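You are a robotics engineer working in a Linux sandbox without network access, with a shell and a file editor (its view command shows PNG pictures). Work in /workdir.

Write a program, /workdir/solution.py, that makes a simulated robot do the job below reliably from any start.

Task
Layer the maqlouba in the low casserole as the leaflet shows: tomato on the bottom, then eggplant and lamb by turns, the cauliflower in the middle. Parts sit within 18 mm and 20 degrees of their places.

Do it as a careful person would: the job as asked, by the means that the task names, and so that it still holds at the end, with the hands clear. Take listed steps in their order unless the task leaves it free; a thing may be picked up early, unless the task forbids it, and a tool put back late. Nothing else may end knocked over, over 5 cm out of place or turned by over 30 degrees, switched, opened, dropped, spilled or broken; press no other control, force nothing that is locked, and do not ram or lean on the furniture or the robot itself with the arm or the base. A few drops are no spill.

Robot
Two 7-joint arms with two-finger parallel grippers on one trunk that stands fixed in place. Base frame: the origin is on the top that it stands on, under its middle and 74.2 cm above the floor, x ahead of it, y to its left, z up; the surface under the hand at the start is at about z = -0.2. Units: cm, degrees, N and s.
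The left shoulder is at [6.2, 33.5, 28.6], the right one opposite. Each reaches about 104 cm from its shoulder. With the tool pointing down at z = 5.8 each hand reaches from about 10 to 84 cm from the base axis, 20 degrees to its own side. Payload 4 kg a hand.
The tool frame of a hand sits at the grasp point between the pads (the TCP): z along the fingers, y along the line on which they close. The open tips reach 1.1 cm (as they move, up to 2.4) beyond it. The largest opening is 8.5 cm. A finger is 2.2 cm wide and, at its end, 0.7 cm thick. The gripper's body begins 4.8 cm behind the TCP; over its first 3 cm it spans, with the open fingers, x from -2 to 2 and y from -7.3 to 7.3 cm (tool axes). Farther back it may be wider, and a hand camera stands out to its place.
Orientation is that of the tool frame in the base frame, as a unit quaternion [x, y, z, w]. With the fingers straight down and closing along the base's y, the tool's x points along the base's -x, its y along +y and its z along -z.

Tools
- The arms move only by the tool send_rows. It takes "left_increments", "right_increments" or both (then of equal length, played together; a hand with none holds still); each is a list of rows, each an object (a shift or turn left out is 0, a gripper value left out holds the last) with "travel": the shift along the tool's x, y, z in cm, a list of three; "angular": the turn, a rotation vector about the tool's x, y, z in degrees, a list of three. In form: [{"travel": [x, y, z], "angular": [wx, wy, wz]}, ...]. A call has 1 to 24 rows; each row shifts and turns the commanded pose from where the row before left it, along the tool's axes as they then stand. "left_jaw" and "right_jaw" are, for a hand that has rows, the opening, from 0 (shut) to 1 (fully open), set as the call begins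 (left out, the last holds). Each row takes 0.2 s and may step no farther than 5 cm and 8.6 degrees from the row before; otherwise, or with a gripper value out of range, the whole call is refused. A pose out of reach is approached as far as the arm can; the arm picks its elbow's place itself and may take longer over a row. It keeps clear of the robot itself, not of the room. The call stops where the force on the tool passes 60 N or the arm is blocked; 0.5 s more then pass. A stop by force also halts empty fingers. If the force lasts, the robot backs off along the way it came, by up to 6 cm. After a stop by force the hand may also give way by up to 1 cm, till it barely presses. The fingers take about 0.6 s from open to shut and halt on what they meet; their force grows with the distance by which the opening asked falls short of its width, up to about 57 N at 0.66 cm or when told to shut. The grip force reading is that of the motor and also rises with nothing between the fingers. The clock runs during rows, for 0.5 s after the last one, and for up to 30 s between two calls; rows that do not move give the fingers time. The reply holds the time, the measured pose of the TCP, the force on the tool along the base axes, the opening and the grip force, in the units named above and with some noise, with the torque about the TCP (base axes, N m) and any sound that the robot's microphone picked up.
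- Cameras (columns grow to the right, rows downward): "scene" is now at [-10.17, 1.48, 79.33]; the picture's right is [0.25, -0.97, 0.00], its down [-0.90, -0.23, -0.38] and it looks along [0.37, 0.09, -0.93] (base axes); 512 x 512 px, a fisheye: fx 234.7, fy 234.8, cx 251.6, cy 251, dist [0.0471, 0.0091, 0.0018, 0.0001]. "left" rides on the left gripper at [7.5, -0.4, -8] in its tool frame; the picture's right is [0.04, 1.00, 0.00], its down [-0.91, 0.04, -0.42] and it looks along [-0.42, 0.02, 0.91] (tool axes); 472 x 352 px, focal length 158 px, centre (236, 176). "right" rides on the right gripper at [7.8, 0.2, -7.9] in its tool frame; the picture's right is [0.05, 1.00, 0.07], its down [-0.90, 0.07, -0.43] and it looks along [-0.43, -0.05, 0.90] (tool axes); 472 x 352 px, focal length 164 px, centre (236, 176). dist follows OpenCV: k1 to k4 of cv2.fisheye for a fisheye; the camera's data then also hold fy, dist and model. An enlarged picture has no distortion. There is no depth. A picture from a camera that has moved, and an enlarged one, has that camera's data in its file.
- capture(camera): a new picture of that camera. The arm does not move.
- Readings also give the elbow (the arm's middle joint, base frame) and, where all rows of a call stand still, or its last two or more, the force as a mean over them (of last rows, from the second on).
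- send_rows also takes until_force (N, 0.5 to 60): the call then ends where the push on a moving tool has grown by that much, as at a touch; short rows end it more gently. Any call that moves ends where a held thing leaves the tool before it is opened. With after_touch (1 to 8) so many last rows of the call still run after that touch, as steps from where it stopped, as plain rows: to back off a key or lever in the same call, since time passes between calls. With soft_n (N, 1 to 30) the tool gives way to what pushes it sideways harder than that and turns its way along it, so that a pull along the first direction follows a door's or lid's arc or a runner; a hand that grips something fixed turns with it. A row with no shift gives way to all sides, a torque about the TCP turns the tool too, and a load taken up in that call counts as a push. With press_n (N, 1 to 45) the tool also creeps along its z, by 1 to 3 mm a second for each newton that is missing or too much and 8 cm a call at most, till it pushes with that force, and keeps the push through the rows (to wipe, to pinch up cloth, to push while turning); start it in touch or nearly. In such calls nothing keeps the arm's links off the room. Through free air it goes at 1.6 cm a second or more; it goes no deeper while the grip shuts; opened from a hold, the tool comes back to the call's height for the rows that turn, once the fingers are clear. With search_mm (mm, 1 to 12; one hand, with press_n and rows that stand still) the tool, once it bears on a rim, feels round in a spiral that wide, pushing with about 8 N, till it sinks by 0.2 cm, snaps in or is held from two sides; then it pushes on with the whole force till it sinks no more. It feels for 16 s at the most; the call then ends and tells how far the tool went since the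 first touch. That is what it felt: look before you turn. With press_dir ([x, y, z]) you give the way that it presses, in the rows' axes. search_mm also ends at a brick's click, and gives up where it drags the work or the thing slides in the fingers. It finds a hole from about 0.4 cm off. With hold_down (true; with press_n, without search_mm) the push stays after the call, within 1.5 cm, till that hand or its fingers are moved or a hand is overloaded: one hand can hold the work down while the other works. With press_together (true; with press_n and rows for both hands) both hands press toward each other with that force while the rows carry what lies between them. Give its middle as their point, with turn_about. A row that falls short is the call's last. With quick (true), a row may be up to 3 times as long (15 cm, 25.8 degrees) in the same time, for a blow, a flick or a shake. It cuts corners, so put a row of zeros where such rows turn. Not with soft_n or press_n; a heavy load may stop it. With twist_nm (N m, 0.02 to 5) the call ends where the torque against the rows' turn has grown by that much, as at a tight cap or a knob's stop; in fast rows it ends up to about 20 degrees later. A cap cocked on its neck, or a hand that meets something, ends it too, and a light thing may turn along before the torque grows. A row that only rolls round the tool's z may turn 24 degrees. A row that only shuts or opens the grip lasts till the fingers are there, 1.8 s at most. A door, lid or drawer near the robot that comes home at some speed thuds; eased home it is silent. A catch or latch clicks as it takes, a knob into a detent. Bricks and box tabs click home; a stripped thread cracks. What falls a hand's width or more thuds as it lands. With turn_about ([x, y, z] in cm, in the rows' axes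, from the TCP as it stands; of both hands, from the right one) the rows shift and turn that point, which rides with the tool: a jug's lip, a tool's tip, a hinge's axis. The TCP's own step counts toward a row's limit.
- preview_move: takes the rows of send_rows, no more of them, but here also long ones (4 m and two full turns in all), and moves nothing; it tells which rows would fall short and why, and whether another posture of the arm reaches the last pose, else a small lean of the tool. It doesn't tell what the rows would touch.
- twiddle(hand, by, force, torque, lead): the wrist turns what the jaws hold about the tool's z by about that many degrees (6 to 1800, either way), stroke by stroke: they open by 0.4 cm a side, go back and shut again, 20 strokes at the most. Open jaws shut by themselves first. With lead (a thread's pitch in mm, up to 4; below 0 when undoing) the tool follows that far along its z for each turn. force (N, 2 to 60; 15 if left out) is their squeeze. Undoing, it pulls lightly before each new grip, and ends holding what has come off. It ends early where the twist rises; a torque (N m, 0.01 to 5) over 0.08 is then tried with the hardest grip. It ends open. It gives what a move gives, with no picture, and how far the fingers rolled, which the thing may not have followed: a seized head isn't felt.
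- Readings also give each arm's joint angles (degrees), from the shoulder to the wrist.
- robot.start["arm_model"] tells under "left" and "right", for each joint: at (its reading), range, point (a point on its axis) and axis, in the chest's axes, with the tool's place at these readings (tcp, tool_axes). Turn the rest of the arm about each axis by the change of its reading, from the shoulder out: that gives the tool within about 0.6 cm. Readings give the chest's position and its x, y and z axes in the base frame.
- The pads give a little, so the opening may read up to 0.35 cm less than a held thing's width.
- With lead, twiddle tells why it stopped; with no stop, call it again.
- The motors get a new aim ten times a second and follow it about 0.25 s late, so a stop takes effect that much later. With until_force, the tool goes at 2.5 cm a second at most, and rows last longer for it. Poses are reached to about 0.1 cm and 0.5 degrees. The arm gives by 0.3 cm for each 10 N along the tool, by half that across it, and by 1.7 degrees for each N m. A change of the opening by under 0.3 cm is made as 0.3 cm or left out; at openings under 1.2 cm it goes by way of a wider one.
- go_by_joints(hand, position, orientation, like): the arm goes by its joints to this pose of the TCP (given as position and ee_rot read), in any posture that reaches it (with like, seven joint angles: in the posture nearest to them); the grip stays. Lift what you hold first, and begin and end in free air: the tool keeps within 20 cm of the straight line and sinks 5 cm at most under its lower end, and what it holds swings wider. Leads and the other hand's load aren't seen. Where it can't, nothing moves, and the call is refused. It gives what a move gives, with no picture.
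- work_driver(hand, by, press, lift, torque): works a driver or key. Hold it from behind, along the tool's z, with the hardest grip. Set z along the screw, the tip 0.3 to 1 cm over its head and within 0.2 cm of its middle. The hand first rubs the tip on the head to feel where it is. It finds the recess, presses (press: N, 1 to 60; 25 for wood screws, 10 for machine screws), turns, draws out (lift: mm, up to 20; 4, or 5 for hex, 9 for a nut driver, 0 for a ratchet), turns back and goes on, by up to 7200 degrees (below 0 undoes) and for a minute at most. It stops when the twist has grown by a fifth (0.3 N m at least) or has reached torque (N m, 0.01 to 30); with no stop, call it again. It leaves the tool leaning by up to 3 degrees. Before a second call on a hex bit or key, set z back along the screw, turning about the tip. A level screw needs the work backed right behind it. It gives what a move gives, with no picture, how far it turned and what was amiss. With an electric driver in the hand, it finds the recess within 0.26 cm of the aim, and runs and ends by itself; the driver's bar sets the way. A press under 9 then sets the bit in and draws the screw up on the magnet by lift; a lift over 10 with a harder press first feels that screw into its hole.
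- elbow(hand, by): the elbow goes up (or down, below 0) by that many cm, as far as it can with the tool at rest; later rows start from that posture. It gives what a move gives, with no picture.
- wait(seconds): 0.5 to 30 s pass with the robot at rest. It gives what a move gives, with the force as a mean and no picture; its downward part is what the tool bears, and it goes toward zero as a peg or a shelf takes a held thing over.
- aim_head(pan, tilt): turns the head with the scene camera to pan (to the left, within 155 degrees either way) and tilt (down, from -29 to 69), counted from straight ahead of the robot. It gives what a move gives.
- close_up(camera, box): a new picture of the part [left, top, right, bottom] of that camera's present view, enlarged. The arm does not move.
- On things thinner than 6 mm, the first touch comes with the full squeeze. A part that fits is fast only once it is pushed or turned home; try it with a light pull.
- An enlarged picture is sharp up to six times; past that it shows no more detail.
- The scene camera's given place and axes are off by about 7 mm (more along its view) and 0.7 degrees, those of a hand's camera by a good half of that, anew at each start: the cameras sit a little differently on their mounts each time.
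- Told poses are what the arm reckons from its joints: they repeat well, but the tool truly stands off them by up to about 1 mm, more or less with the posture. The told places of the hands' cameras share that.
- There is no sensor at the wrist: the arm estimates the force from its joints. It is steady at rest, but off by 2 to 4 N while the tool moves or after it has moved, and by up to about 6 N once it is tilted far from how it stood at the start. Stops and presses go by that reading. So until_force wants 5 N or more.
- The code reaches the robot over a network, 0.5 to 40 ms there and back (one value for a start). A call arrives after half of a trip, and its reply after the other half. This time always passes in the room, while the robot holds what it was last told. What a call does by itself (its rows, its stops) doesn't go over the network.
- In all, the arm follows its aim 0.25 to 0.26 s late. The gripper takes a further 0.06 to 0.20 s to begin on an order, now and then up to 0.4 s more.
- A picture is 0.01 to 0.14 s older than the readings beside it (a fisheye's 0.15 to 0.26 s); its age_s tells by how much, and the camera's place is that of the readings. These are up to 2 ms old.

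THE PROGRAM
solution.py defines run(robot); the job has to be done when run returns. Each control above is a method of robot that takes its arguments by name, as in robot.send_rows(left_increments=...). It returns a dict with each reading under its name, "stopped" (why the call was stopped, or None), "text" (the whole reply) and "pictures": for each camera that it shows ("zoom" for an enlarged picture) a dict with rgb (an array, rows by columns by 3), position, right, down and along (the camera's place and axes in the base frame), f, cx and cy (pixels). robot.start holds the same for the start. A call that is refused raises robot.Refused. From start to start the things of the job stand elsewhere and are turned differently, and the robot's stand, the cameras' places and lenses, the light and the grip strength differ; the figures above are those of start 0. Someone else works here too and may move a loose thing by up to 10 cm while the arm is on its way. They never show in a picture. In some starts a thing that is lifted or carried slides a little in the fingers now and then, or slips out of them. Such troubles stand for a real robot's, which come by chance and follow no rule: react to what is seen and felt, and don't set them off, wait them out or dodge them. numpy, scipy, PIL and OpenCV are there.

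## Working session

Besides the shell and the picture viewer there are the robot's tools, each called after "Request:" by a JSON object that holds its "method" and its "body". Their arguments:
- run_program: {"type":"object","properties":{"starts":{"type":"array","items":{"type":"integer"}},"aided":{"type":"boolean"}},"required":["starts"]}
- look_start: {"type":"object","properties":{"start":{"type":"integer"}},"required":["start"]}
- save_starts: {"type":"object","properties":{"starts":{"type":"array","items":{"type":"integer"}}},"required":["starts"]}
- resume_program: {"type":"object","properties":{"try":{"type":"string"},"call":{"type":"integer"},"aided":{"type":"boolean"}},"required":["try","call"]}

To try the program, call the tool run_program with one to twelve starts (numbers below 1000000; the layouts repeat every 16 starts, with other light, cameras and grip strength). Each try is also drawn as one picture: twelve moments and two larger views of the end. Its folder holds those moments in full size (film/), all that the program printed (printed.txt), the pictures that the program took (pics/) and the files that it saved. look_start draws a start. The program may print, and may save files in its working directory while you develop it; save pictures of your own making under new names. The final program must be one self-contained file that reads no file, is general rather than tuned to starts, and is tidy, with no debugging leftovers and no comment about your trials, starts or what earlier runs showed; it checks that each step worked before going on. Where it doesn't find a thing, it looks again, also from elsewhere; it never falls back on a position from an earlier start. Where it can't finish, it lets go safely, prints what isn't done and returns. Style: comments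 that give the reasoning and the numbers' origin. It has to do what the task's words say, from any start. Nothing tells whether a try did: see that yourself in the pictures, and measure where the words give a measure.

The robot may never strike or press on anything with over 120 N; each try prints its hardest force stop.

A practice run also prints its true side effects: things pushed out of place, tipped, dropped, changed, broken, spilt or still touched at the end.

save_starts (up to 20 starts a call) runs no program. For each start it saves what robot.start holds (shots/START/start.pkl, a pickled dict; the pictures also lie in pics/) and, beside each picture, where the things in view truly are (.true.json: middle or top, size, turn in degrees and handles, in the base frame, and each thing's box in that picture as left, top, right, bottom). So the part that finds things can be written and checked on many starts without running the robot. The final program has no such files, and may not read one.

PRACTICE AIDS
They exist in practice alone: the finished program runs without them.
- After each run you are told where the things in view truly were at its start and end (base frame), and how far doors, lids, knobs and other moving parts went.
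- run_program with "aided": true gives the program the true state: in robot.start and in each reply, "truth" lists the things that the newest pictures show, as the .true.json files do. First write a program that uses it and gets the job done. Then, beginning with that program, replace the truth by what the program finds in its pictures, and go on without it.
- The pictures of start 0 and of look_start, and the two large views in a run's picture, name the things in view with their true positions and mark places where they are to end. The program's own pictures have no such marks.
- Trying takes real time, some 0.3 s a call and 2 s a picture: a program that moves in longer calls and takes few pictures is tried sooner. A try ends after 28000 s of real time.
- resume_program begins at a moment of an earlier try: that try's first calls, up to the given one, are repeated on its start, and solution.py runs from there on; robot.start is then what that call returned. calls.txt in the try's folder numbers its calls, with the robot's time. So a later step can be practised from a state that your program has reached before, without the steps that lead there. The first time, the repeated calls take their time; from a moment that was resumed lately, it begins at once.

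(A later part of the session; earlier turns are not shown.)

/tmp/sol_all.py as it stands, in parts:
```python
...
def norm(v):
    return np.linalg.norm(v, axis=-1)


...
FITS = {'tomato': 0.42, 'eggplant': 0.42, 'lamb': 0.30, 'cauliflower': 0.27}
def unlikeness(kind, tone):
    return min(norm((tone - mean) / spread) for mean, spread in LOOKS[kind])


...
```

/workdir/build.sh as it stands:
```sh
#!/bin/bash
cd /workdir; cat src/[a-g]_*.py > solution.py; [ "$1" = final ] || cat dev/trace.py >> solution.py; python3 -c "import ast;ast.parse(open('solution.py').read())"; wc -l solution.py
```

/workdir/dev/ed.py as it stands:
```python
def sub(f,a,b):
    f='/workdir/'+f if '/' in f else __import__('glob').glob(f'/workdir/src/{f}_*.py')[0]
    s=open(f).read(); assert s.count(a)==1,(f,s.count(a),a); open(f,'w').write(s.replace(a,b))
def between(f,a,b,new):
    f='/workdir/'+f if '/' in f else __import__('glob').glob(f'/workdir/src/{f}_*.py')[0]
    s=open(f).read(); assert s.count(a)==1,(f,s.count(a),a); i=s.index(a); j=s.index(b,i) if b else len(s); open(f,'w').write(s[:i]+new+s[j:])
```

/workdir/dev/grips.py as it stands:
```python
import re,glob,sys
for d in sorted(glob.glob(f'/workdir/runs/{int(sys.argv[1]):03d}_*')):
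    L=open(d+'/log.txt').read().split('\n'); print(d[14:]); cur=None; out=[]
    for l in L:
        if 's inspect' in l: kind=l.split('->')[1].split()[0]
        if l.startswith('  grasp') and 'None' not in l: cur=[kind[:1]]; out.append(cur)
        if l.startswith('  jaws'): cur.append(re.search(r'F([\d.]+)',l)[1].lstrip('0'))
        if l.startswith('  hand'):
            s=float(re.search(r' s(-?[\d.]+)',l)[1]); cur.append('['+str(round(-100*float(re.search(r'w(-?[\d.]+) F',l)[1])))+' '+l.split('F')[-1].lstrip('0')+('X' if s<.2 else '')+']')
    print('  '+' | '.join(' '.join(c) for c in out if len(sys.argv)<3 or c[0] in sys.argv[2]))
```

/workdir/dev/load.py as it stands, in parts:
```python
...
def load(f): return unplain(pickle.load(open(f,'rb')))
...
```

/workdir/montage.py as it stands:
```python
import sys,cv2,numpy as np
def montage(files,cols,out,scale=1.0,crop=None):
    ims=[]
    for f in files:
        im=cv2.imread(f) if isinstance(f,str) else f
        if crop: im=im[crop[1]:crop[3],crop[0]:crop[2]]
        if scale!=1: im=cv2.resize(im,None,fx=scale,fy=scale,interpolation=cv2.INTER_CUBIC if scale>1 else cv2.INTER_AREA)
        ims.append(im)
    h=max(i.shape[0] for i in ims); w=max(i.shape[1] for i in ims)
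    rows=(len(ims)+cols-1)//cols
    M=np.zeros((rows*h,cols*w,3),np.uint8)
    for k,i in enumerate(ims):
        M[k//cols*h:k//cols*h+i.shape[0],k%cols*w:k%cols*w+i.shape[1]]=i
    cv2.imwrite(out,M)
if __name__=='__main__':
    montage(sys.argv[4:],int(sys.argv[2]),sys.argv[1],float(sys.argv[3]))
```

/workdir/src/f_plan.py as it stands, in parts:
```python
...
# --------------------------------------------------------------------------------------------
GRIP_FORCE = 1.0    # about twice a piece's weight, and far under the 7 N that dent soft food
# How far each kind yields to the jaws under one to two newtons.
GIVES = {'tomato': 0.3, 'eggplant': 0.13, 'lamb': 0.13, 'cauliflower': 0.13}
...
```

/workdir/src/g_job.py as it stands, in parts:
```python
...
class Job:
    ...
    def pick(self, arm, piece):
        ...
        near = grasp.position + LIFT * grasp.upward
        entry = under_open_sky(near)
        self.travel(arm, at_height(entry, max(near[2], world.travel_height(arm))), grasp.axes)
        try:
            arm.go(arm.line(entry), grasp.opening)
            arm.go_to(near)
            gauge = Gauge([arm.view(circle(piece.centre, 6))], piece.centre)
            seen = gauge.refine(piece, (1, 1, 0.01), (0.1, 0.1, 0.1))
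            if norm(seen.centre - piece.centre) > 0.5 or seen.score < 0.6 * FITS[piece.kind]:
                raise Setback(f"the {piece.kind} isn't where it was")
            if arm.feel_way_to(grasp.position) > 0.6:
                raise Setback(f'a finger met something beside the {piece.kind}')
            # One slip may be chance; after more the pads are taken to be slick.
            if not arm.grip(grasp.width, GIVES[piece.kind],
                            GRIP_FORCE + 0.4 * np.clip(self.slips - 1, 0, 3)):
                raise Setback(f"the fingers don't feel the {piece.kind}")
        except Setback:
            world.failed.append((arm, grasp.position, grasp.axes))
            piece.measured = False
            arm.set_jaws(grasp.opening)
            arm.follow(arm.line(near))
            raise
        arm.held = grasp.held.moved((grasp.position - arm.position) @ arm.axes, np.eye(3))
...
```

```bash
cd /workdir && cat src/d_see.py src/e_pieces.py
```

```text
# --------------------------------------------------------------------------------------------
# Seeing: things are found by laying their outlines on the edges in pictures
# --------------------------------------------------------------------------------------------
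RIM_SEEN = 0.25     # the rim's support is about 0.6 in full view; other things reach 0.15


def tones(rgb):
    """Log brightness and the log ratios red/green and green/blue. Shade and exposure shift only
    the first; the added 12 keeps the grain of dark parts small."""
    red, green, blue = np.moveaxis(np.log(rgb.astype(np.float32) + 12), -1, 0)
    return np.stack([(red + green + blue) / 3, red - green, green - blue], axis=-1)


def edge_field(rgb, blur, faint=0.12):
    """Edges as complex numbers whose angle is twice that of the edge's normal. Their size is 1/2
    for a step in tone of `faint` and at most 1, so a whole faint outline beats part of a strong
    one, and grain averages out. Colour counts double, since shadows hardly change it."""
    image = cv2.GaussianBlur(tones(rgb) * np.float32([1, 2, 2]), (0, 0), blur)
    down, right = np.gradient(image, axis=(0, 1))
    steps = ((right + 1j * down) * 2.5 * np.hypot(blur, 1)) ** 2
    peak = ndimage.maximum_filter(np.abs(steps).sum(axis=-1), 2 * int(blur + 1) + 1)
    return (steps.sum(axis=-1) / (peak + faint ** 2)).astype(np.complex64)


def fine_pattern(edges):
    """A view's details of 0.1 to 0.5 cm, such as seeds, at one contrast in glare and shade."""
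    def blur(image, length):
        return cv2.GaussianBlur(image, (0, 0), length * edges.pixels_per_cm)

    brightness = tones(edges.view.rgb)[..., 0]
    details = blur(brightness, 0.06) - blur(brightness, 0.2)
    return details / np.sqrt(blur(details ** 2, 0.4) + 1e-5)


class Edges:
    """The edges in a view, smoothed by `blur` (in cm at the distance of `point`)."""

    def __init__(self, view, point, blur):
        self.view = view
        self.pixels_per_cm = view.focal / norm(point - view.position)
        self.field = edge_field(view.rgb, max(blur * self.pixels_per_cm, 0.7))
        self.field[[0, -1]] = self.field[:, [0, -1]] = 0

    def project(self, line):
        """The middles and normals of the stretches of a line, in the picture."""
        pixels = self.view.project(line)
        return ((pixels[..., 1:, :] + pixels[..., :-1, :]) / 2,
                unit(np.diff(pixels, axis=-2))[..., ::-1] * [1, -1])

    def strength(self, pixels, normals, order=0):
        found = ndimage.map_coordinates(self.field, [pixels[..., 1], pixels[..., 0]], order=order)
        return (found * (normals[..., 0] - 1j * normals[..., 1]) ** 2).real

    def support(self, lines):
        """From about 0 to 1: how well each of many lines lies on edges."""
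        return self.strength(*self.project(lines)).mean(axis=-1)

    def snap(self, line, reach):
        """For each stretch of a line: the best edge within `reach`, its normal and strength."""
        pixels, normals = self.project(line)
        shares = np.linspace(-1, 1, 41)
        across = pixels[:, None] + shares[:, None] * normals[:, None] * reach * self.pixels_per_cm
        strength = self.strength(across, normals[:, None], order=1)
        # Nearer edges are preferred; the mean over the peak places the edge between pixels.
        best = np.argmax(strength * (1 - 0.4 * shares ** 2), axis=1)
        peak = np.maximum(strength[np.arange(len(best)), best], 0)
        close = np.abs(shares - shares[best, None]) * reach * self.pixels_per_cm < 2
        weights = close * (np.maximum(strength - 0.6 * peak[:, None], 0) + 1e-9)
        found = np.einsum('ij,ijk->ik', weights, across) / weights.sum(axis=1)[:, None]
        return found, normals, peak


def softened(misfit):
    """Squared, this grows only with the logarithm beyond 1, so that stray edges count little."""
    return np.sign(misfit) * np.sqrt(np.log1p(misfit ** 2))


def find_rim(view, pot, span, scale_span):
    """The casserole within `span` of a guess, at the guess's height, and how well it matches.
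    First the rim is sought as one blurred ring, then by its outer and inner edge."""
    for blur, step, widths in ((0.3, 0.5, (0.5,)), (0.05, 0.1, (0, 1))):
        edges = Edges(view, pot.rim, blur)
        x, y, growth = grid(around(span, step), around(span, step),
                            around(scale_span, step / RIM_RADIUS))
        rims, scales = pot.rim + np.column_stack([x, y, 0 * x]), pot.scale + growth
        support = np.mean([edges.support(circle(rims, scales * (RIM_RADIUS - share * RIM_WIDTH)))
                           for share in widths], axis=0)
        pot = replace(pot, rim=rims[np.argmax(support)], scale=scales[np.argmax(support)])
        span, scale_span = 0.8, min(scale_span, 0.05)
    return pot, support.max()


def stands_still(view, pot):
    """Whether the part of the rim that a view from close by shows is where it was."""
    edges = Edges(view, pot.rim, 0.05)
    x, y = grid(around(1.5, 0.15), around(1.5, 0.15))
    rims = pot.rim + np.column_stack([x, y, 0 * x])
    support = np.mean([edges.support(circle(rims, pot.scale * radius, 90))
                       for radius in (RIM_RADIUS, RIM_RADIUS - RIM_WIDTH)], axis=0)
    return support.max() > RIM_SEEN / 2 and norm(rims[np.argmax(support)] - pot.rim) < 0.5


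def find_far_handle(views, pot, roughly):
    """The bearing of the handle that lies within 90 degrees of `roughly`."""
    # Each handle is a U of 0.8 cm wire, 1 cm under the rim; these are its outer and inner edge.
    shapes = [polyline(np.array([(12.8, half, -1), (far - 1, half, -1), (far, half - 1, -1),
                                 (far, 0, -1), (far, 1 - half, -1), (far - 1, -half, -1),
                                 (12.8, -half, -1)]), 4) * [side, side, 1]
              for far, half in ((HANDLE_REACH, HANDLE_HALF_WIDTH),
                                (HANDLE_REACH - 0.8, HANDLE_HALF_WIDTH - 0.8)) for side in (1, -1)]
    bearings = roughly + around(90, 0.25)
    lines = pot.rim + pot.scale * np.einsum('bij,skj->bski', turn_about(UP, bearings), shapes)
    support = sum(Edges(view, pot.rim, 0.08).support(lines).mean(axis=1) for view in views)
    return bearings[np.argmax(ndimage.gaussian_filter1d(support, 2))]


def find_leaflet(view, pot):
    """The leaflet, which stands somewhere behind the casserole, and how well it matches."""
    corners = np.array([(-0.5, 0), (-0.5, 1), (0.5, 1), (0.5, 0), (-0.5, 0)])
    sheet = Leaflet(np.zeros(3), 0.0).on_sheet(
        *polyline(corners * [LEAFLET_WIDTH, LEAFLET_LENGTH], 10).T)
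    backward, back, left = grid(around(70, 2), np.arange(12, 28, 0.6), around(12, 0.6))
    axes = turn_about(UP, backward)
    feet = [*pot.rim[:2], pot.table] + back[:, None] * axes[..., 0] + left[:, None] * axes[..., 1]
    support = Edges(view, pot.rim, 0.4).support(feet[:, None] + sheet @ np.swapaxes(axes, 1, 2))
    return Leaflet(feet[np.argmax(support)], backward[np.argmax(support)]), support.max()


def fit_rim(views, pot, height_doubt, camera_doubt):
    """Fit the rim, and with it the error of the camera's mounting, to views from one hand.

    The doubts say by how much the rim's height and the mounting (cm and degrees) may be off.
    """
    marks = []
    for view in views:
        seen, support = find_rim(view, pot, 12, 0.08)
        if support < RIM_SEEN:
            raise Setback("the casserole's rim isn't seen")
        edges = Edges(view, seen.rim, 0.04)
        for radius in (RIM_RADIUS, RIM_RADIUS - RIM_WIDTH):
            pixels, _, strength = edges.snap(circle(seen.rim, seen.scale * radius, 90), 0.25)
            marks.append((view, radius, pixels, strength))

    def misfit(values):
        error, rim, scale = values[:6], values[6:9], values[9]
        parts = [error / camera_doubt, [(rim[2] - pot.rim[2]) / height_doubt]]
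        for view, radius, pixels, strength in marks:
            hits = view.corrected(error).on_level(pixels, rim[2])
            parts.append(softened((norm(hits - rim) - scale * radius) / 0.05) * strength)
        return np.concatenate(parts)

    fit = least_squares(misfit, [*np.zeros(6), *seen.rim, pot.scale])
    # Edges lie about 0.03 cm from a good fit, which is a misfit of 0.4.
    if np.median(np.abs(fit.fun[7:]).reshape(len(views), -1), axis=1).max() > 0.95:
        raise Setback("the views of the casserole don't agree")
    error, pot = fit.x[:6], replace(pot, rim=fit.x[6:9], scale=fit.x[9])
    pot.far_handle = find_far_handle([view.corrected(error) for view in views], pot, pot.far_handle)
    return pot, error


# The tones of each kind, as means and spreads over many lights and cameras. After the usual tone
# come the deep one that slices have in shade and the pale one that they and lamb have in glare.
LOOKS = {'tomato': (((4.50, 0.77, 0.20), (0.25, 0.13, 0.18)),
                    ((4.10, 0.80, 0.75), (0.25, 0.12, 0.28)),
                    ((5.10, 0.35, -0.10), (0.20, 0.11, 0.08))),
         'eggplant': (((4.82, 0.16, 0.52), (0.20, 0.08, 0.11)),
                      ((4.40, 0.18, 0.90), (0.25, 0.10, 0.18))),
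         'lamb': (((4.55, 0.24, 0.17), (0.20, 0.08, 0.10)),
                  ((4.75, 0.06, 0.00), (0.16, 0.07, 0.08))),
         'cauliflower': (((5.28, -0.03, 0.09), (0.20, 0.07, 0.08)),)}
UNLIKE = 4.5        # a tone this many spreads from a kind's mean isn't of that kind
SURE_SPOT = 0.31    # food is 0.33 to 0.75 enclosed by edges; board corners reach 0.28
SAME_FACE = 0.55    # two views of a face agree by 0.6 to 0.98, unrelated patches by up to 0.45
# The least support for a fitted outline: some 60 % of what each kind usually has.
FITS = {'tomato': 0.42, 'eggplant': 0.42, 'lamb': 0.30, 'cauliflower': 0.27}


def unlikeness(kind, tone):
    return min(norm((tone - mean) / spread) for mean, spread in LOOKS[kind])


def tone_at(point, views):
    """The tone round a point, from the view that glare has bleached least."""
    patch = circle(point, np.linspace(0.5, 1.7, 5))
    found = [np.median(tones(view.sample(view.rgb, patch)), axis=(0, 1)) for view in views]
    return max(found, key=lambda tone: tone[1] + tone[2])


def spot(view, centre, span, scale):
    """Pieces, with rough places, that seem to lie on the level of `centre` within `span` of it.

    The picture is redrawn as seen from above. A piece is what has an edge on every side, 1.8 to
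    3.4 cm from its middle; the square root makes a missing side count heavily.
    """
    cell = 0.15
    x, y = np.meshgrid(around(span, cell / 2), around(span, cell / 2))
    points = centre + np.stack([x, y, 0 * x], axis=-1)
    rgb, points = cv2.pyrDown(view.sample(view.rgb, points)), points[::2, ::2]
    edges = edge_field(rgb, 1.0) * view.shows(points)
    sides = []
    for dx, dy, _ in heading(np.arange(0.0, 360, 15)):
        facing = 2 * (edges * complex(dx, -dy) ** 2).real - np.abs(edges)
        facing = cv2.GaussianBlur(np.maximum(facing, 0), (0, 0), 0.8)
        out = [np.roll(facing, (-round(cells * dy), -round(cells * dx)), (0, 1))
               for cells in np.arange(1.8, 3.4, cell) / cell]
        sides.append([np.max(out[first:first + 5], axis=0) for first in (0, 2, 4, 6)])
    enclosed = np.max(np.mean(np.sqrt(np.array(sides) + 0.01), axis=0) ** 2, axis=0)
    enclosed = cv2.GaussianBlur(enclosed, (0, 0), 1.0)
    peaks = (enclosed == ndimage.maximum_filter(enclosed, int(5 / cell))) & (enclosed > 0.2)
    pieces = []
    for point, score in zip(points[peaks], enclosed[peaks]):
        tone = tone_at(point, [view])
        kind = min(LOOKS, key=lambda each: unlikeness(each, tone))
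        # A very clear outline counts even where glare has taken its colour.
        if view.shows(circle(point, 2.5)).all() and (unlikeness(kind, tone) < UNLIKE
                                                     or score > 0.45):
            pieces.append(Piece(kind, scale, point, score=float(score), tone=tone))
    return pieces


def best_seen(pieces, count):
    return sorted(pieces, key=lambda piece: -piece.score)[:count]


def distinct(pieces):
    """Of pieces that would overlap, the best seen one."""
    kept = []
    for piece in sorted(pieces, key=lambda each: (not each.measured, -each.score)):
        if all(level_distance(piece.centre, other.centre) > 3.2 for other in kept):
            kept.append(piece)
    return kept


@lru_cache
def surface(kind):
    """Points whose hull is a piece at scale 1."""
    if kind != 'lamb':
        return SIZES[kind] * np.vstack([circle(height * UP, radius, 48) for height, radius
                                        in SLICE_PROFILES.get(kind, FLORET_PROFILE)])
    direction, rise = grid(np.arange(0.0, 360, 30), np.radians(np.arange(-75, 90, 30)))
    ball = heading(direction) * np.cos(rise)[:, None] + UP * np.sin(rise)[:, None]
    return np.vstack([centre + LAMB_BALL_RADIUS * ball for centre in LAMB_BALLS])


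def outlines(piece, view):
    """The lines, from a piece's middle, along which it shows edges: its silhouette and a slice's
    nearer rim."""
    points = piece.scale * surface(piece.kind) @ piece.axes.T
    pixels = view.project(piece.centre + points).astype(np.float32)
    hull = cv2.convexHull(pixels, returnPoints=False).ravel()
    hull = np.append(hull, hull[0])
    along = np.cumsum([0, *norm(np.diff(pixels[hull], axis=0))])
    lines = [np.column_stack([np.interp(np.linspace(0, along[-1], 37), along, column)
                              for column in points[hull].T])]
    if piece.kind in SLICE_PROFILES:
        height, radius = SLICE_PROFILES[piece.kind][-1]
        side = np.sign(piece.axes[:, 2] @ (view.position - piece.centre))
        lines.append(circle(side * height * UP, radius) * piece.size @ piece.axes.T)
    return np.array(lines)


def same_pattern(pair, middle, axes, half, slack, radius=np.inf):
    """How well two views agree on the pattern of a square patch, flat or on a ball, that may lie
    up to `slack` off in one of them; also the patch's middle by that match, and its axes."""
    cell = 0.04
    margin = round(slack / cell)
    x, y = np.meshgrid(around(half + slack, cell), around(half + slack, cell))
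    patch = middle + np.stack([x, y, -(x ** 2 + y ** 2) / (2 * radius)], axis=-1) @ axes.T
    first, second = (view.sample(pattern, patch) for view, pattern in pair)
    _, agreement, _, where = cv2.minMaxLoc(cv2.matchTemplate(
        second, first[margin:-margin, margin:-margin], cv2.TM_CCORR_NORMED))
    seen = middle, middle + axes[:, :2] @ (np.array(where) - margin) * cell
    cameras = np.array([view.position for view, _ in pair])
    return agreement, crossing(cameras, seen - cameras), axes


class Gauge:
    """Measures pieces near a point by fitting their outlines to one or more close views."""

    def __init__(self, views, point):
        self.views = views
        self.blurred = [Edges(view, point, 0.15) for view in views]
        self.sharp = [Edges(view, point, 0.05) for view in views]

    @staticmethod
    def support(piece, all_edges, shifts):
        centres = (piece.centre + shifts)[..., None, None, :]
        return np.mean([edges.support(centres + outlines(piece, edges.view)).mean(axis=-1)
                        for edges in all_edges], axis=0)

    def slide(self, piece, spans):
        """The piece at the best of some places within `spans` along the three axes."""
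        shifts = np.column_stack(grid(*map(around, spans, (0.3, 0.3, 0.6))))
        support = self.support(piece, self.blurred, shifts)
        return replace(piece, centre=piece.centre + shifts[np.argmax(support)], score=support.max())

    def refine(self, piece, shift_doubt=(2, 2, 2), turn_doubt=(15, 15, 15)):
        """Pull a piece's outlines onto the nearest edges. The doubts say how readily it shifts
        along and turns about each axis. The floret is too lumpy for sharp edges, and too round
        to show a turn."""
        lumpy = piece.kind == 'cauliflower'
        all_edges = self.blurred if lumpy else self.sharp
        doubt = np.array([*shift_doubt, *((0.1, 0.1, 0.1) if lumpy else turn_doubt)])
        moved = np.zeros(6)

        def misfit(change):
            axes = turn(change[3:])
            parts = [(moved + change) / doubt]
            for edges, line, found, normals, strength in marks:
                pixels = edges.project(piece.centre + change[:3] + line @ axes.T)[0]
                gaps = dot(pixels - found, normals) / edges.pixels_per_cm
                parts.append(softened(2 * gaps / reach) * strength)
            return np.concatenate(parts)

        for reach in (0.5, 0.35, 0.25, 0.15):
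            marks = [(edges, line, *edges.snap(piece.centre + line, reach))
                     for edges in all_edges for line in outlines(piece, edges.view)]
            step = least_squares(misfit, np.zeros(6), x_scale=doubt, max_nfev=4).x
            moved += step
            piece = replace(piece, centre=piece.centre + step[:3], axes=turn(step[3:]) @ piece.axes)
        return replace(piece, score=self.support(piece, all_edges, 0.0), measured=True,
                       tone=tone_at(piece.centre, self.views))

    def pairs(self):
        return combinations([(edges.view, fine_pattern(edges)) for edges in self.sharp], 2)

    def face(self, piece):
        """A slice at the height and tilt at which two views show the same pattern on its face,
        with their agreement as its score. This gives the tilt to a degree, which the outline
        doesn't, since a slice's dark side merges with its shadow."""
        found = []
        for pair in self.pairs():
            top, axes = piece.centre + piece.size[2] / 2 * UP, np.eye(3)
            for span, step in ((30, 10), (8, 4), (2, 1)):
                agreement, top, axes = max((same_pattern(pair, top, tilt @ axes, 1.56, 1.04)
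                                            for tilt in tilts(span, step)), key=itemgetter(0))
            found.append(replace(piece, centre=top - piece.size[2] / 2 * axes[:, 2], axes=axes,
                                 score=agreement))
        return max(found, key=lambda each: each.score)

    def cut_face(self, floret):
        """The floret turned over, if it shows its cut face. Its outline is much the same either
        way, but two views then agree better on a flat patch than on a round one, and that patch
        is evenly lit."""
        # The ball's middle, and its distances from the cut and from the round side.
        ball, cut, radius = floret.centre - 0.4 * UP, 1.27, 2.07
        for pair in self.pairs():
            sights = np.array([view.position - ball for view, _ in pair])
            flat, middle, axes = max(
                (same_pattern(pair, ball + cut * axes[:, 2], axes, 0.9, 0.3)
                 for axes in tilts(70, 7) if angle_between(sights, axes[:, 2]).max() < 70),
                key=itemgetter(0))
            curved = max(same_pattern(pair, middle + 0.1 * axes[:, 2], tilt @ axes, 0.9, 0.3,
                                      radius)[0] for tilt in tilts(14, 7))
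            patch = middle + circle(0 * UP, np.linspace(0.3, 1.0, 8)) @ axes.T
            # Brightness varies by 5 % over the cut, and by 10 to 20 % over the buds.
            uneven = np.mean([tones(view.sample(view.rgb, patch))[..., 0].std()
                              for view, _ in pair])
            if (flat > max(curved + 0.03, 0.7) and uneven < 0.075
                    and abs(norm(middle - ball) - cut) < 0.35):
                axes = axes @ FINGERS_DOWN
                return self.refine(replace(
                    floret, centre=middle + floret.size[2] / 2 * axes[:, 2], axes=axes))
        return floret

    def fit(self, guess, surprise=0.05):
        """The best pose near a guess."""
        def roughly(axes):
            return self.slide(replace(guess, axes=axes), (1.2, 1.2, 1.8))

        if guess.kind == 'cauliflower':
            return self.cut_face(self.refine(roughly(np.eye(3))))
        if guess.kind in SLICE_PROFILES:
            flat = roughly(np.eye(3))
            faced = self.face(flat)
            if faced.score < SAME_FACE:
                return self.refine(flat, turn_doubt=(0.1, 0.1, 0.1))
            # The outline only shifts it within the plane of its face.
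            found, normal = faced, faced.axes[:, 2]
            for _ in range(2):
                found = self.refine(found, (2, 2, 0.01), (0.1, 0.1, 0.1))
                found.centre += (faced.centre - found.centre) @ normal / normal[2] * UP
            return found
        # A chunk may lie on any face, or lean. These rarer ways have to fit better by the margin
        # `surprise`, since they would otherwise win by chance.
        spins = turn_about(UP, bearing(guess.axes[:, 0]) + np.arange(0, 360, 20))
        fits = []
        for tip in LAMB_RESTS:
            margin = surprise * any(tip)
            for start in best_seen(map(roughly, spins @ turn(tip)), 3):
                resting = self.refine(start, turn_doubt=(0.3, 0.3, 15))
                leaning = self.refine(resting)
                # Nothing here is thin enough to lean it by under 9 degrees.
                fits += [(resting, margin)] + [(leaning, margin + 0.04)] * int(leaning.tilt > 9)
        if guess.fallen:        # it may be wedged in at any angle
            starts = map(roughly, Rotation.random(600, random_state=0).as_matrix())
            fits += [(self.refine(self.refine(start)), surprise + 0.04)
                     for start in best_seen(starts, 25)]
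        return max(fits, key=lambda fit: (convincing(fit[0]), fit[0].score - fit[1]))[0]

    def identify(self, guess):
        """The piece that lies near a guess, or None. Its tone proposes, its outline decides."""
        tone = tone_at(guess.centre, self.views)
        limit = min(UNLIKE + 1, *(unlikeness(kind, tone) + 2.5 for kind in LOOKS))
        fits = [self.fit(replace(guess, kind=kind)) for kind in LOOKS
                if unlikeness(kind, tone) < limit]
        return max(filter(convincing, fits), default=None,
                   key=lambda fit: fit.score - 0.06 * unlikeness(fit.kind, fit.tone))

    def ledge(self, piece, height):
        """The way from a piece to a straight edge beside it at the given height, or None."""
        direction, distance = grid(np.arange(0.0, 360, 4), np.arange(1.0, 5.6, 0.15))
        ways = distance[:, None] * heading(direction)
        lines = ((at_height(piece.centre, height) + ways)[:, None]
                 + around(5, 0.5)[:, None] * heading(direction + 90)[:, None])
        support = np.mean([edges.support(lines) for edges in self.blurred], axis=0)
        return ways[np.argmax(support)] if support.max() > 0.35 else None


def convincing(piece):
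    return piece.score > FITS[piece.kind] and unlikeness(piece.kind, piece.tone) < UNLIKE


def find_in_hand(view, held, squash):
    """The pose of a held piece in one view, all in the tool frame. It can only have slid or swung
    between the pads, and is taken to have done so only if that fits clearly better."""
    # The grip narrows the piece to the share `squash` and makes it bulge; the view is stretched
    # to undo that.
    stretch = squash ** np.array([-0.4, 1, -0.4])
    gauge = Gauge([replace(view, position=held.centre + (view.position - held.centre) / stretch,
                           axes=stretch[:, None] * view.axes)], held.centre)
    # The floret's outline is too vague to tell its distance from the camera.
    depth = 0.05 if held.kind == 'cauliflower' else 0.6
    starts = [(held, 0.0)]
    for angle in around(0 if held.kind == 'cauliflower' else 24, 8):
        swung = replace(held, axes=turn([0, angle, 0]) @ held.axes)
        starts.append((gauge.slide(swung, (1.5, 0, depth)), 0.08 + abs(angle) / 100))
    fits = [(gauge.refine(start, (1, 0.1, depth / 4), (0.3, 3, 0.3)), margin)
            for start, margin in starts]
    return max(fits, key=lambda fit: fit[0].score - fit[1])[0]


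def recognise(expected, views, pot):
    """Find the pieces that should be in the casserole; return those found and those missing."""
    middle = pot.floor + 2 * UP
    gauge = Gauge(views, middle)
    found, lost, missing = [], [], []
    for piece in expected:
        covered = any(other.measured and lies_on(other, piece) for other in expected)
        seen = gauge.refine(piece, (1, 1, 0.02), (0.1, 0.1, 5)) if piece.measured else piece
        if piece.measured and seen.score > (0.5 if covered else 0.8) * FITS[piece.kind]:
            found.append(seen)
        else:
            lost.append(piece)
    spots = []
    for piece in sorted(lost, key=lambda each: (each.fallen, each.measured)):
        def believable(fit):
            # Just where a piece was laid, a clear outline counts even if glare took its colour.
            as_laid = norm(fit.centre - piece.centre) < 0.6 and fit.score > 1.2 * FITS[fit.kind]
            shows_through = any(
                lies_on(fit, other) and unlikeness(other.kind, fit.tone)
                < unlikeness(fit.kind, fit.tone) - 1 for other in found)
            return ((as_laid or convincing(fit) and not shows_through)
                    and fit.centre[2] - fit.size[2] / 2 > pot.floor[2] - 0.6
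                    and all(norm(fit.centre - other.centre) > 1.0 for other in found))

        def fits(starts):
            return list(filter(believable, (
                gauge.fit(replace(piece, centre=start), surprise=0.05 if piece.fallen else 0.12)
                for start in starts)))

        good = fits([piece.centre])
        if piece.fallen or not good:
            spots = spots or [each for view in views for each in spot(view, middle, 13, 1.0)]
            good += fits([each.centre for each in distinct(spots)
                          if pot.holds(each.centre) and unlikeness(piece.kind, each.tone) < UNLIKE
                          and not any(other.kind == each.kind for other in found
                                      if level_distance(other.centre, each.centre) < 1.2)])
        if good:
            found.append(max(good, key=lambda fit: fit.score))
        elif piece.measured and any(lies_on(other, piece) for other in found):
            found.append(piece)
        else:
            missing.append(piece)
    return found, missing
```

```bash
cd /workdir && for r in 38 39 40 41; do python dev/grips.py $r c; done | paste - - | sed 's/  */ /g'
```

```text
038_start12	 c .1 .7 2.2 [10 2.1X] [10 2.5]
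038_start14	 c .6 2.2 [10 1.8] [10 2.1]
038_start15	 c .9 .4 2.8 [10 2.9] [10 3.2]
038_start3	 c 2.3 [12 2.6] [12 2.1]
038_start7	 c .0 1.0 [10 1.3] [10 .7]
038_start8	 c 2.5 [12 2.0] [12 2.5]
039_start10	 c .1 .0 .0 .0 .0 .0 .0 .0 .1 .2 .1 .1 | c .0 1.0 [10 1.3] [10 1.5] [10 .6] [10 1.3]
039_start11	 c .7 1.6 [10 .9] [10 1.0]
039_start13	 c 1.1 [10 1.1] [10 .7]
039_start2	 c .5 .1 2.3 [10 2.0] [10 2.3]
039_start29	 c 1.0 [10 1.2] [10 1.0]
039_start4	 c 1.9 [10 1.8] [10 1.6]
039_start6	 c .3 7.6 [10 7.9X] [10 8.0]
039_start9	 c .2 1.5 [10 1.8] [10 1.9]
040_start19	 c 2.5 [10 1.9] [10 2.2]
040_start22	 c .6 1.5 [10 .7] [10 1.2]
040_start24	 c .2 2.1 [10 1.8] [10 1.7]
040_start4	 c .0 .9 1.2 [10 1.5] [10 1.7]
040_start45	 c 3.5 [10 3.4] [10 3.2]
040_start48	 
040_start49	 c .1 .6 1.9 [10 2.1] [10 2.2]
040_start5	 c .3 .7 [10 1.6] [10 1.2]
041_start23	 c 1.2 [10 1.3] [10 1.2]
041_start25	 c .2 1.4 [10 .8] [10 1.2]
041_start28	 c .4 1.2 1.4 [10 2.7] [10 1.8]
041_start31	 c 1.1 [10 .5] [10 1.7]
041_start48	 c .1 .0 1.8 [13 .0] | c .0 .1 1.3 [10 1.5] [10 1.6]
041_start61	 c 1.6 [10 1.7] [10 1.9]
```

```bash
cd /workdir && awk '/inspect (left|right) caul/{f=1} f' runs/039_start6/log.txt | tail -14 | cut -c1-200 | sed 's/  */ /g'; echo; tail -32 runs/039_start10/log.txt | cut -c1-170 | sed 's/  */ /g' | head -24; echo; for r in 38 39 40 41; do cat runs/0${r}_start*/log.txt | grep "  jaws" | sed 's/.*F\([0-9.]*\).*/\1/' ; done | sort -n | tail -12 | tr '\n' ' '
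```

```text
 hand d[ 0.01 -0.05 -0.04] r[ 0. -0. 0.] lamb [36.77 -1.08 10.7 ] t0 s0.48 ledge err [ 0.07 -0.08 0.1 ] T1 w-0.10 F0.9
 release c0.23 [37.08 -1.41 5.03] lean32 j[-2. 87. 4.]
 review 2 t0.3/71 t0.2/33 t0.2/23 t0.2/21 t0.3/34 t0.3/25 e0.3/74 e0.2/70 e0.4/66 l0.3/52 l0.2/57 t0.2/28 l0.3/48 | lamb [36.52 -1.07 2.71] t0 s0.48 ledge err [-0.18 0.03 0.11] T0
910s inspect left caul [28.74 39.41 0.62] 2 -> caul [28.86 39.5 1.09] t0 s0.44 ledge err [ 0.26 -0.1 0.19] T0
 grasp c1.14 w4.2 o6.0 lean22 dir-160 held[0. 0. 1.4] j[51. 25. -9.]
 near [-0.2 0.12 -0. ] s0.48
 jaws 4.12 -> 4.16 F0.3 [ 0.2 -2.1 2.1]
 jaws 4.02 -> 4.00 F7.6 [ 0.6 -2.3 2. ]
 hand d[ 0. -0.01 0. ] r[ 0. 0. -0.] caul [28.87 39.5 11.88] t0 s0.19 ledge err [ 0.17 -0.1 0.18] T0 w-0.10 F7.9
 release c1.67 [32.51 2.69 4.23] lean13 j[-3. 49. 8.]
 hand d[0.05 0.04 0. ] r[-0. 0. 0.] caul [32.28 2.81 11.8 ] t10 s0.26 ledge err [0.28 0.01 0.3 ] T10 w-0.10 F8.0
 release c0.95 [32.51 2.69 4.23] lean13 j[-3. 49. 8.]
 review 2 t0.3/58 t0.2/36 t0.2/27 t0.2/24 t0.3/30 t0.3/26 e0.3/76 e0.2/69 e0.4/66 l0.3/48 l0.2/58 t0.2/28 l0.3/47 c0.3/67 | caul [32.15 2.65 2.72] t0 s0.67 ledge err [0.05 0.05 0.12] T0
cpu {'__init__': 4, 'take_stock': 3, 'calibrate': 4, 'refine': 12, 'inspect': 22, 'plan_release': 5, 'plan_grasp': 4, 'find_in_hand': 2, 'recognise': 14} 64 real 772

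 grasp c1.93 w3.9 o5.7 lean8 dir-50 held[-0. 0. 1.37] j[ -3. 22. -12.]
 near [ 0.29 -0.13 0. ] s0.19
 jaws 3.76 -> 3.72 F0.1 [-1. -1. 1.5]
 jaws 3.66 -> 3.64 F0.0 [-0.8 -1. 1.7]
 jaws 3.57 -> 3.52 F0.0 [-0.9 -1. 1.7]
 jaws 3.48 -> 3.52 F0.0 [0.8 0.1 1. ]
 jaws 3.39 -> 3.44 F0.0 [0.9 0.1 1. ]
 jaws 3.30 -> 3.32 F0.0 [0.9 0.2 0.9]
 jaws 3.21 -> 3.24 F0.0 [1. 0.1 1. ]
 jaws 3.12 -> 3.12 F0.0 [1. 0.1 0.9]
 jaws 3.03 -> 3.04 F0.1 [1. 0.2 0.8]
 jaws 2.94 -> 2.92 F0.2 [0.9 0.2 0.8]
 jaws 2.85 -> 2.84 F0.1 [1. 0.1 0.9]
 jaws 2.75 -> 2.72 F0.1 [0.9 0.1 0.8]
 in pick right 83
Trying again: the fingers don't feel the cauliflower.
812s inspect right caul [36.05 0.6 2.66] 3 -> None
818s inspect right caul [29.45 -0.29 2.56] 2 -> caul [29.49 -0.22 2.62] t0 s0.55 ledge err [ 0.19 -0.02 0.02] T0
 grasp c0.06 w3.9 o5.7 lean8 dir-110 held[-0. 0. 1.37] j[-16. 27. -95.]
 near [-0.05 -0.04 -0. ] s0.62
 jaws 3.76 -> 3.76 F0.0 [ 1.4 -0.6 2.8]
 jaws 3.66 -> 3.72 F1.0 [ 1.4 -0.6 2.8]
 hand d[-0.08 0.07 0. ] r[-0. -0. 0.] caul [29.39 -0.26 11.69] t0 s0.35 ledge err [ 0.09 0.04 -0.01] T0 w-0.10 F1.3
 release c2.01 [ 44.73 -22.86 4.28] lean8 j[17. 24. 77.]

3.5 3.5 3.5 3.6 3.6 3.6 3.9 4.0 4.0 4.0 4.1 7.6 
```

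```bash
cd /workdir && cat dev/load.py && cat > dev/t_near.py <<'E'
import sys; sys.path.insert(0,'dev')
from load import *
import glob
from collections import defaultdict
S=defaultdict(list)
for d in sorted(glob.glob('runs/03[3-9]_start*')+glob.glob('runs/04*_start*')):
    try: R=load(d)
    except Exception as e: print(d,e); continue
    for r in R:
        if r[0]=='near':
            views,p,s=r[1]
            S[p.kind].append((round(float(s.score),2),round(float(unlikeness(p.kind,s.tone)),1),round(float(norm(s.centre-p.centre)),2),round(float(s.score/p.score),2),round(float(norm((s.tone-p.tone)*[1,2,2])),2),d[5:]))
for k,v in S.items():
    print(k,len(v)); 
    for x in sorted(v)[:7]: print('  ',x)
    print('  unl',sorted(v,key=lambda x:-x[1])[:4])
E
python dev/t_near.py 2>&1 | tail -50
```

```text
import pickle,sys,os,numpy as np
np.set_printoptions(suppress=True,linewidth=200,precision=2)
G={'__name__':'sol'}
import types
sol=types.ModuleType('sol'); sys.modules['sol']=sol
src=''.join(open('/workdir/src/'+f).read() for f in sorted(os.listdir('/workdir/src')) if f.endswith('.py'))
open('/tmp/sol_all.py','w').write(src)
exec(compile(src,'/tmp/sol_all.py','exec'),sol.__dict__)
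globals().update({k:v for k,v in sol.__dict__.items() if not k.startswith('__')})
sys.path.insert(0,'/workdir')
from montage import montage
def unplain(o):
    if isinstance(o,dict) and o.get('isview'): return View(**{k:v for k,v in o.items() if k!='isview'})
    if isinstance(o,dict) and o.get('cls'):
        c=globals()[o['cls']]; return c(**{k:unplain(v) for k,v in o.items() if k in c.__dataclass_fields__})
    if isinstance(o,tuple): return tuple(unplain(v) for v in o)
    if isinstance(o,dict): return {k:unplain(v) for k,v in o.items()}
    if isinstance(o,list): return [unplain(v) for v in o]
    return o
def load(f): return unplain(pickle.load(open(f,'rb')))
def show(ims,cols,name,scale=1.0):
    out=[]
    for i in ims:
        i=np.asarray(i)
        if i.dtype!=np.uint8: i=np.clip(i,0,255).astype(np.uint8)
        if i.ndim==2: i=np.dstack([i]*3)
        out.append(np.ascontiguousarray(i[...,::-1]))
    montage(out,cols,f'/workdir/v/{name}.png',scale)
import glob
def surveys():
    return [(f.split('/')[-2].split('start')[1],load(f)) for f in sorted(glob.glob('/workdir/runs/*/survey.pkl')) if '010_' not in f]

def overlay(view,pieces,colours=((0,255,0),(0,128,255),(255,0,255)),size=None):
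    im=np.ascontiguousarray(view.rgb.copy())
    for p,c in zip(pieces,list(colours)+[colours[-1]]*30):
        if p is None: continue
        for l in outlines(p,view):
            for q in view.project(p.centre+l): cv2.circle(im,(int(q[0]*8),int(q[1]*8)),12,c,-1,cv2.LINE_AA,3)
    if size:
        k=size/max(im.shape[:2]); im=cv2.resize(im,None,fx=k,fy=k,interpolation=cv2.INTER_AREA)
    return im
def rec(n): return load(glob.glob(f'/workdir/runs/{n:03d}_*/rec.pkl')[0])
def world_of(r):
    arms=[]
    for d in r[2]:
        a=Arm.__new__(Arm); a.__dict__.update(d); arms.append(a)
    w=World.__new__(World); w.__dict__.update(r[3]); w.arms=arms
    by={a.side:a for a in arms}; w.failed=[(by[f[0]],*f[1:]) for f in w.failed]
    return w,[by.get(x,x) if isinstance(x,str) else x for x in r[4]]
runs/033_start8 [Errno 21] Is a directory: 'runs/033_start8'
runs/038_start12 [Errno 21] Is a directory: 'runs/038_start12'
runs/038_start14 [Errno 21] Is a directory: 'runs/038_start14'
runs/038_start15 [Errno 21] Is a directory: 'runs/038_start15'
runs/038_start3 [Errno 21] Is a directory: 'runs/038_start3'
runs/038_start7 [Errno 21] Is a directory: 'runs/038_start7'
runs/038_start8 [Errno 21] Is a directory: 'runs/038_start8'
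runs/039_start10 [Errno 21] Is a directory: 'runs/039_start10'
runs/039_start11 [Errno 21] Is a directory: 'runs/039_start11'
runs/039_start13 [Errno 21] Is a directory: 'runs/039_start13'
runs/039_start2 [Errno 21] Is a directory: 'runs/039_start2'
runs/039_start29 [Errno 21] Is a directory: 'runs/039_start29'
runs/039_start4 [Errno 21] Is a directory: 'runs/039_start4'
runs/039_start6 [Errno 21] Is a directory: 'runs/039_start6'
runs/039_start9 [Errno 21] Is a directory: 'runs/039_start9'
runs/040_start19 [Errno 21] Is a directory: 'runs/040_start19'
runs/040_start22 [Errno 21] Is a directory: 'runs/040_start22'
runs/040_start24 [Errno 21] Is a directory: 'runs/040_start24'
runs/040_start4 [Errno 21] Is a directory: 'runs/040_start4'
runs/040_start45 [Errno 21] Is a directory: 'runs/040_start45'
runs/040_start48 [Errno 21] Is a directory: 'runs/040_start48'
runs/040_start49 [Errno 21] Is a directory: 'runs/040_start49'
runs/040_start5 [Errno 21] Is a directory: 'runs/040_start5'
runs/041_start23 [Errno 21] Is a directory: 'runs/041_start23'
runs/041_start25 [Errno 21] Is a directory: 'runs/041_start25'
runs/041_start28 [Errno 21] Is a directory: 'runs/041_start28'
runs/041_start31 [Errno 21] Is a directory: 'runs/041_start31'
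runs/041_start48 [Errno 21] Is a directory: 'runs/041_start48'
runs/041_start61 [Errno 21] Is a directory: 'runs/041_start61'
```

```bash
cd /workdir && sed -i "s#R=load(d)#R=load(d+'/rec.pkl')#; s#print(d,e); continue#continue#" dev/t_near.py && python dev/t_near.py 2>&1 | tail -50; df -h . | tail -1
```

```text
tomato 212
   (-0.09, 4.2, 0.1, -0.11, 1.51, '040_start5')
   (0.04, 4.9, 0.19, 0.06, 1.74, '038_start15')
   (0.51, 2.0, 0.24, 0.96, 0.38, '040_start45')
   (0.56, 1.2, 0.14, 0.71, 0.17, '038_start15')
   (0.57, 2.5, 0.11, 0.79, 1.32, '041_start61')
   (0.58, 2.2, 0.17, 0.79, 2.12, '040_start45')
   (0.59, 3.9, 0.12, 0.74, 2.02, '040_start19')
  unl [(0.04, 4.9, 0.19, 0.06, 1.74, '038_start15'), (-0.09, 4.2, 0.1, -0.11, 1.51, '040_start5'), (0.7, 4.1, 0.04, 0.94, 2.33, '040_start22'), (0.74, 4.0, 0.05, 0.96, 0.9, '041_start31')]
eggplant 86
   (0.44, 5.1, 0.07, 0.55, 1.16, '040_start24')
   (0.51, 3.1, 0.1, 0.79, 0.79, '040_start4')
   (0.51, 6.5, 0.01, 0.65, 1.7, '040_start22')
   (0.52, 1.7, 0.1, 0.76, 0.62, '041_start61')
   (0.56, 3.0, 0.09, 0.82, 0.77, '039_start4')
   (0.57, 1.3, 0.05, 0.98, 0.37, '041_start61')
   (0.58, 1.8, 0.21, 0.8, 0.48, '041_start23')
  unl [(0.77, 7.2, 0.06, 1.01, 1.55, '041_start28'), (0.75, 6.7, 0.03, 0.98, 1.2, '038_start15'), (0.51, 6.5, 0.01, 0.65, 1.7, '040_start22'), (0.64, 6.4, 0.03, 0.82, 1.43, '038_start12')]
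lamb 98
   (0.31, 2.1, 0.1, 0.58, 0.49, '041_start28')
   (0.35, 1.6, 0.03, 0.8, 0.16, '041_start48')
   (0.36, 2.1, 0.02, 0.72, 0.15, '040_start48')
   (0.42, 1.3, 0.04, 0.84, 0.14, '038_start8')
   (0.42, 2.3, 0.06, 0.72, 0.35, '041_start25')
   (0.44, 1.2, 0.07, 0.83, 0.11, '040_start24')
   (0.44, 2.1, 0.09, 0.82, 0.17, '041_start48')
  unl [(0.44, 3.6, 0.05, 0.96, 0.08, '040_start19'), (0.58, 3.3, 0.1, 0.89, 0.06, '038_start3'), (0.6, 3.0, 0.08, 0.96, 0.07, '038_start3'), (0.55, 3.0, 0.07, 0.96, 0.21, '040_start19')]
cauliflower 29
   (0.19, 2.5, 0.31, 0.35, 0.38, '039_start10')
   (0.28, 3.7, 0.1, 0.65, 0.46, '041_start28')
   (0.35, 2.6, 0.08, 0.71, 0.32, '038_start15')
   (0.37, 2.0, 0.16, 0.74, 0.15, '041_start31')
   (0.4, 1.3, 0.03, 0.66, 0.25, '039_start2')
   (0.41, 0.5, 0.12, 1.01, 0.08, '038_start12')
   (0.41, 1.5, 0.12, 0.91, 0.32, '039_start9')
  unl [(0.28, 3.7, 0.1, 0.65, 0.46, '041_start28'), (0.49, 3.1, 0.07, 0.8, 0.13, '041_start23'), (0.43, 2.8, 0.03, 0.8, 0.25, '041_start61'), (0.35, 2.6, 0.08, 0.71, 0.32, '038_start15')]
/dev/vda        252G  7.8G   74G  10% /
```

```bash
cd /workdir && python - <<'E'
import sys; sys.path.insert(0,'dev')
from ed import *
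sub('g',"seen.score < 0.6 * FITS[piece.kind]:","seen.score < 0.8 * FITS[piece.kind]:")
sub('f','''GRIP_FORCE = 1.0    # about twice a piece's weight, and far under the 7 N that dent soft food
''','''# About three times each kind's weight, and far under the 7 N that dent soft food.
GRIP_FORCES = {'tomato': 1.0, 'eggplant': 1.0, 'lamb': 1.5, 'cauliflower': 1.2}
''')
sub('g',"GRIP_FORCE + 0.4","GRIP_FORCES[piece.kind] + 0.4")
E
./build.sh; grep -n "GRIP_FORCE\b" -r src dev/trace.py
```

```text
2038 solution.py
```

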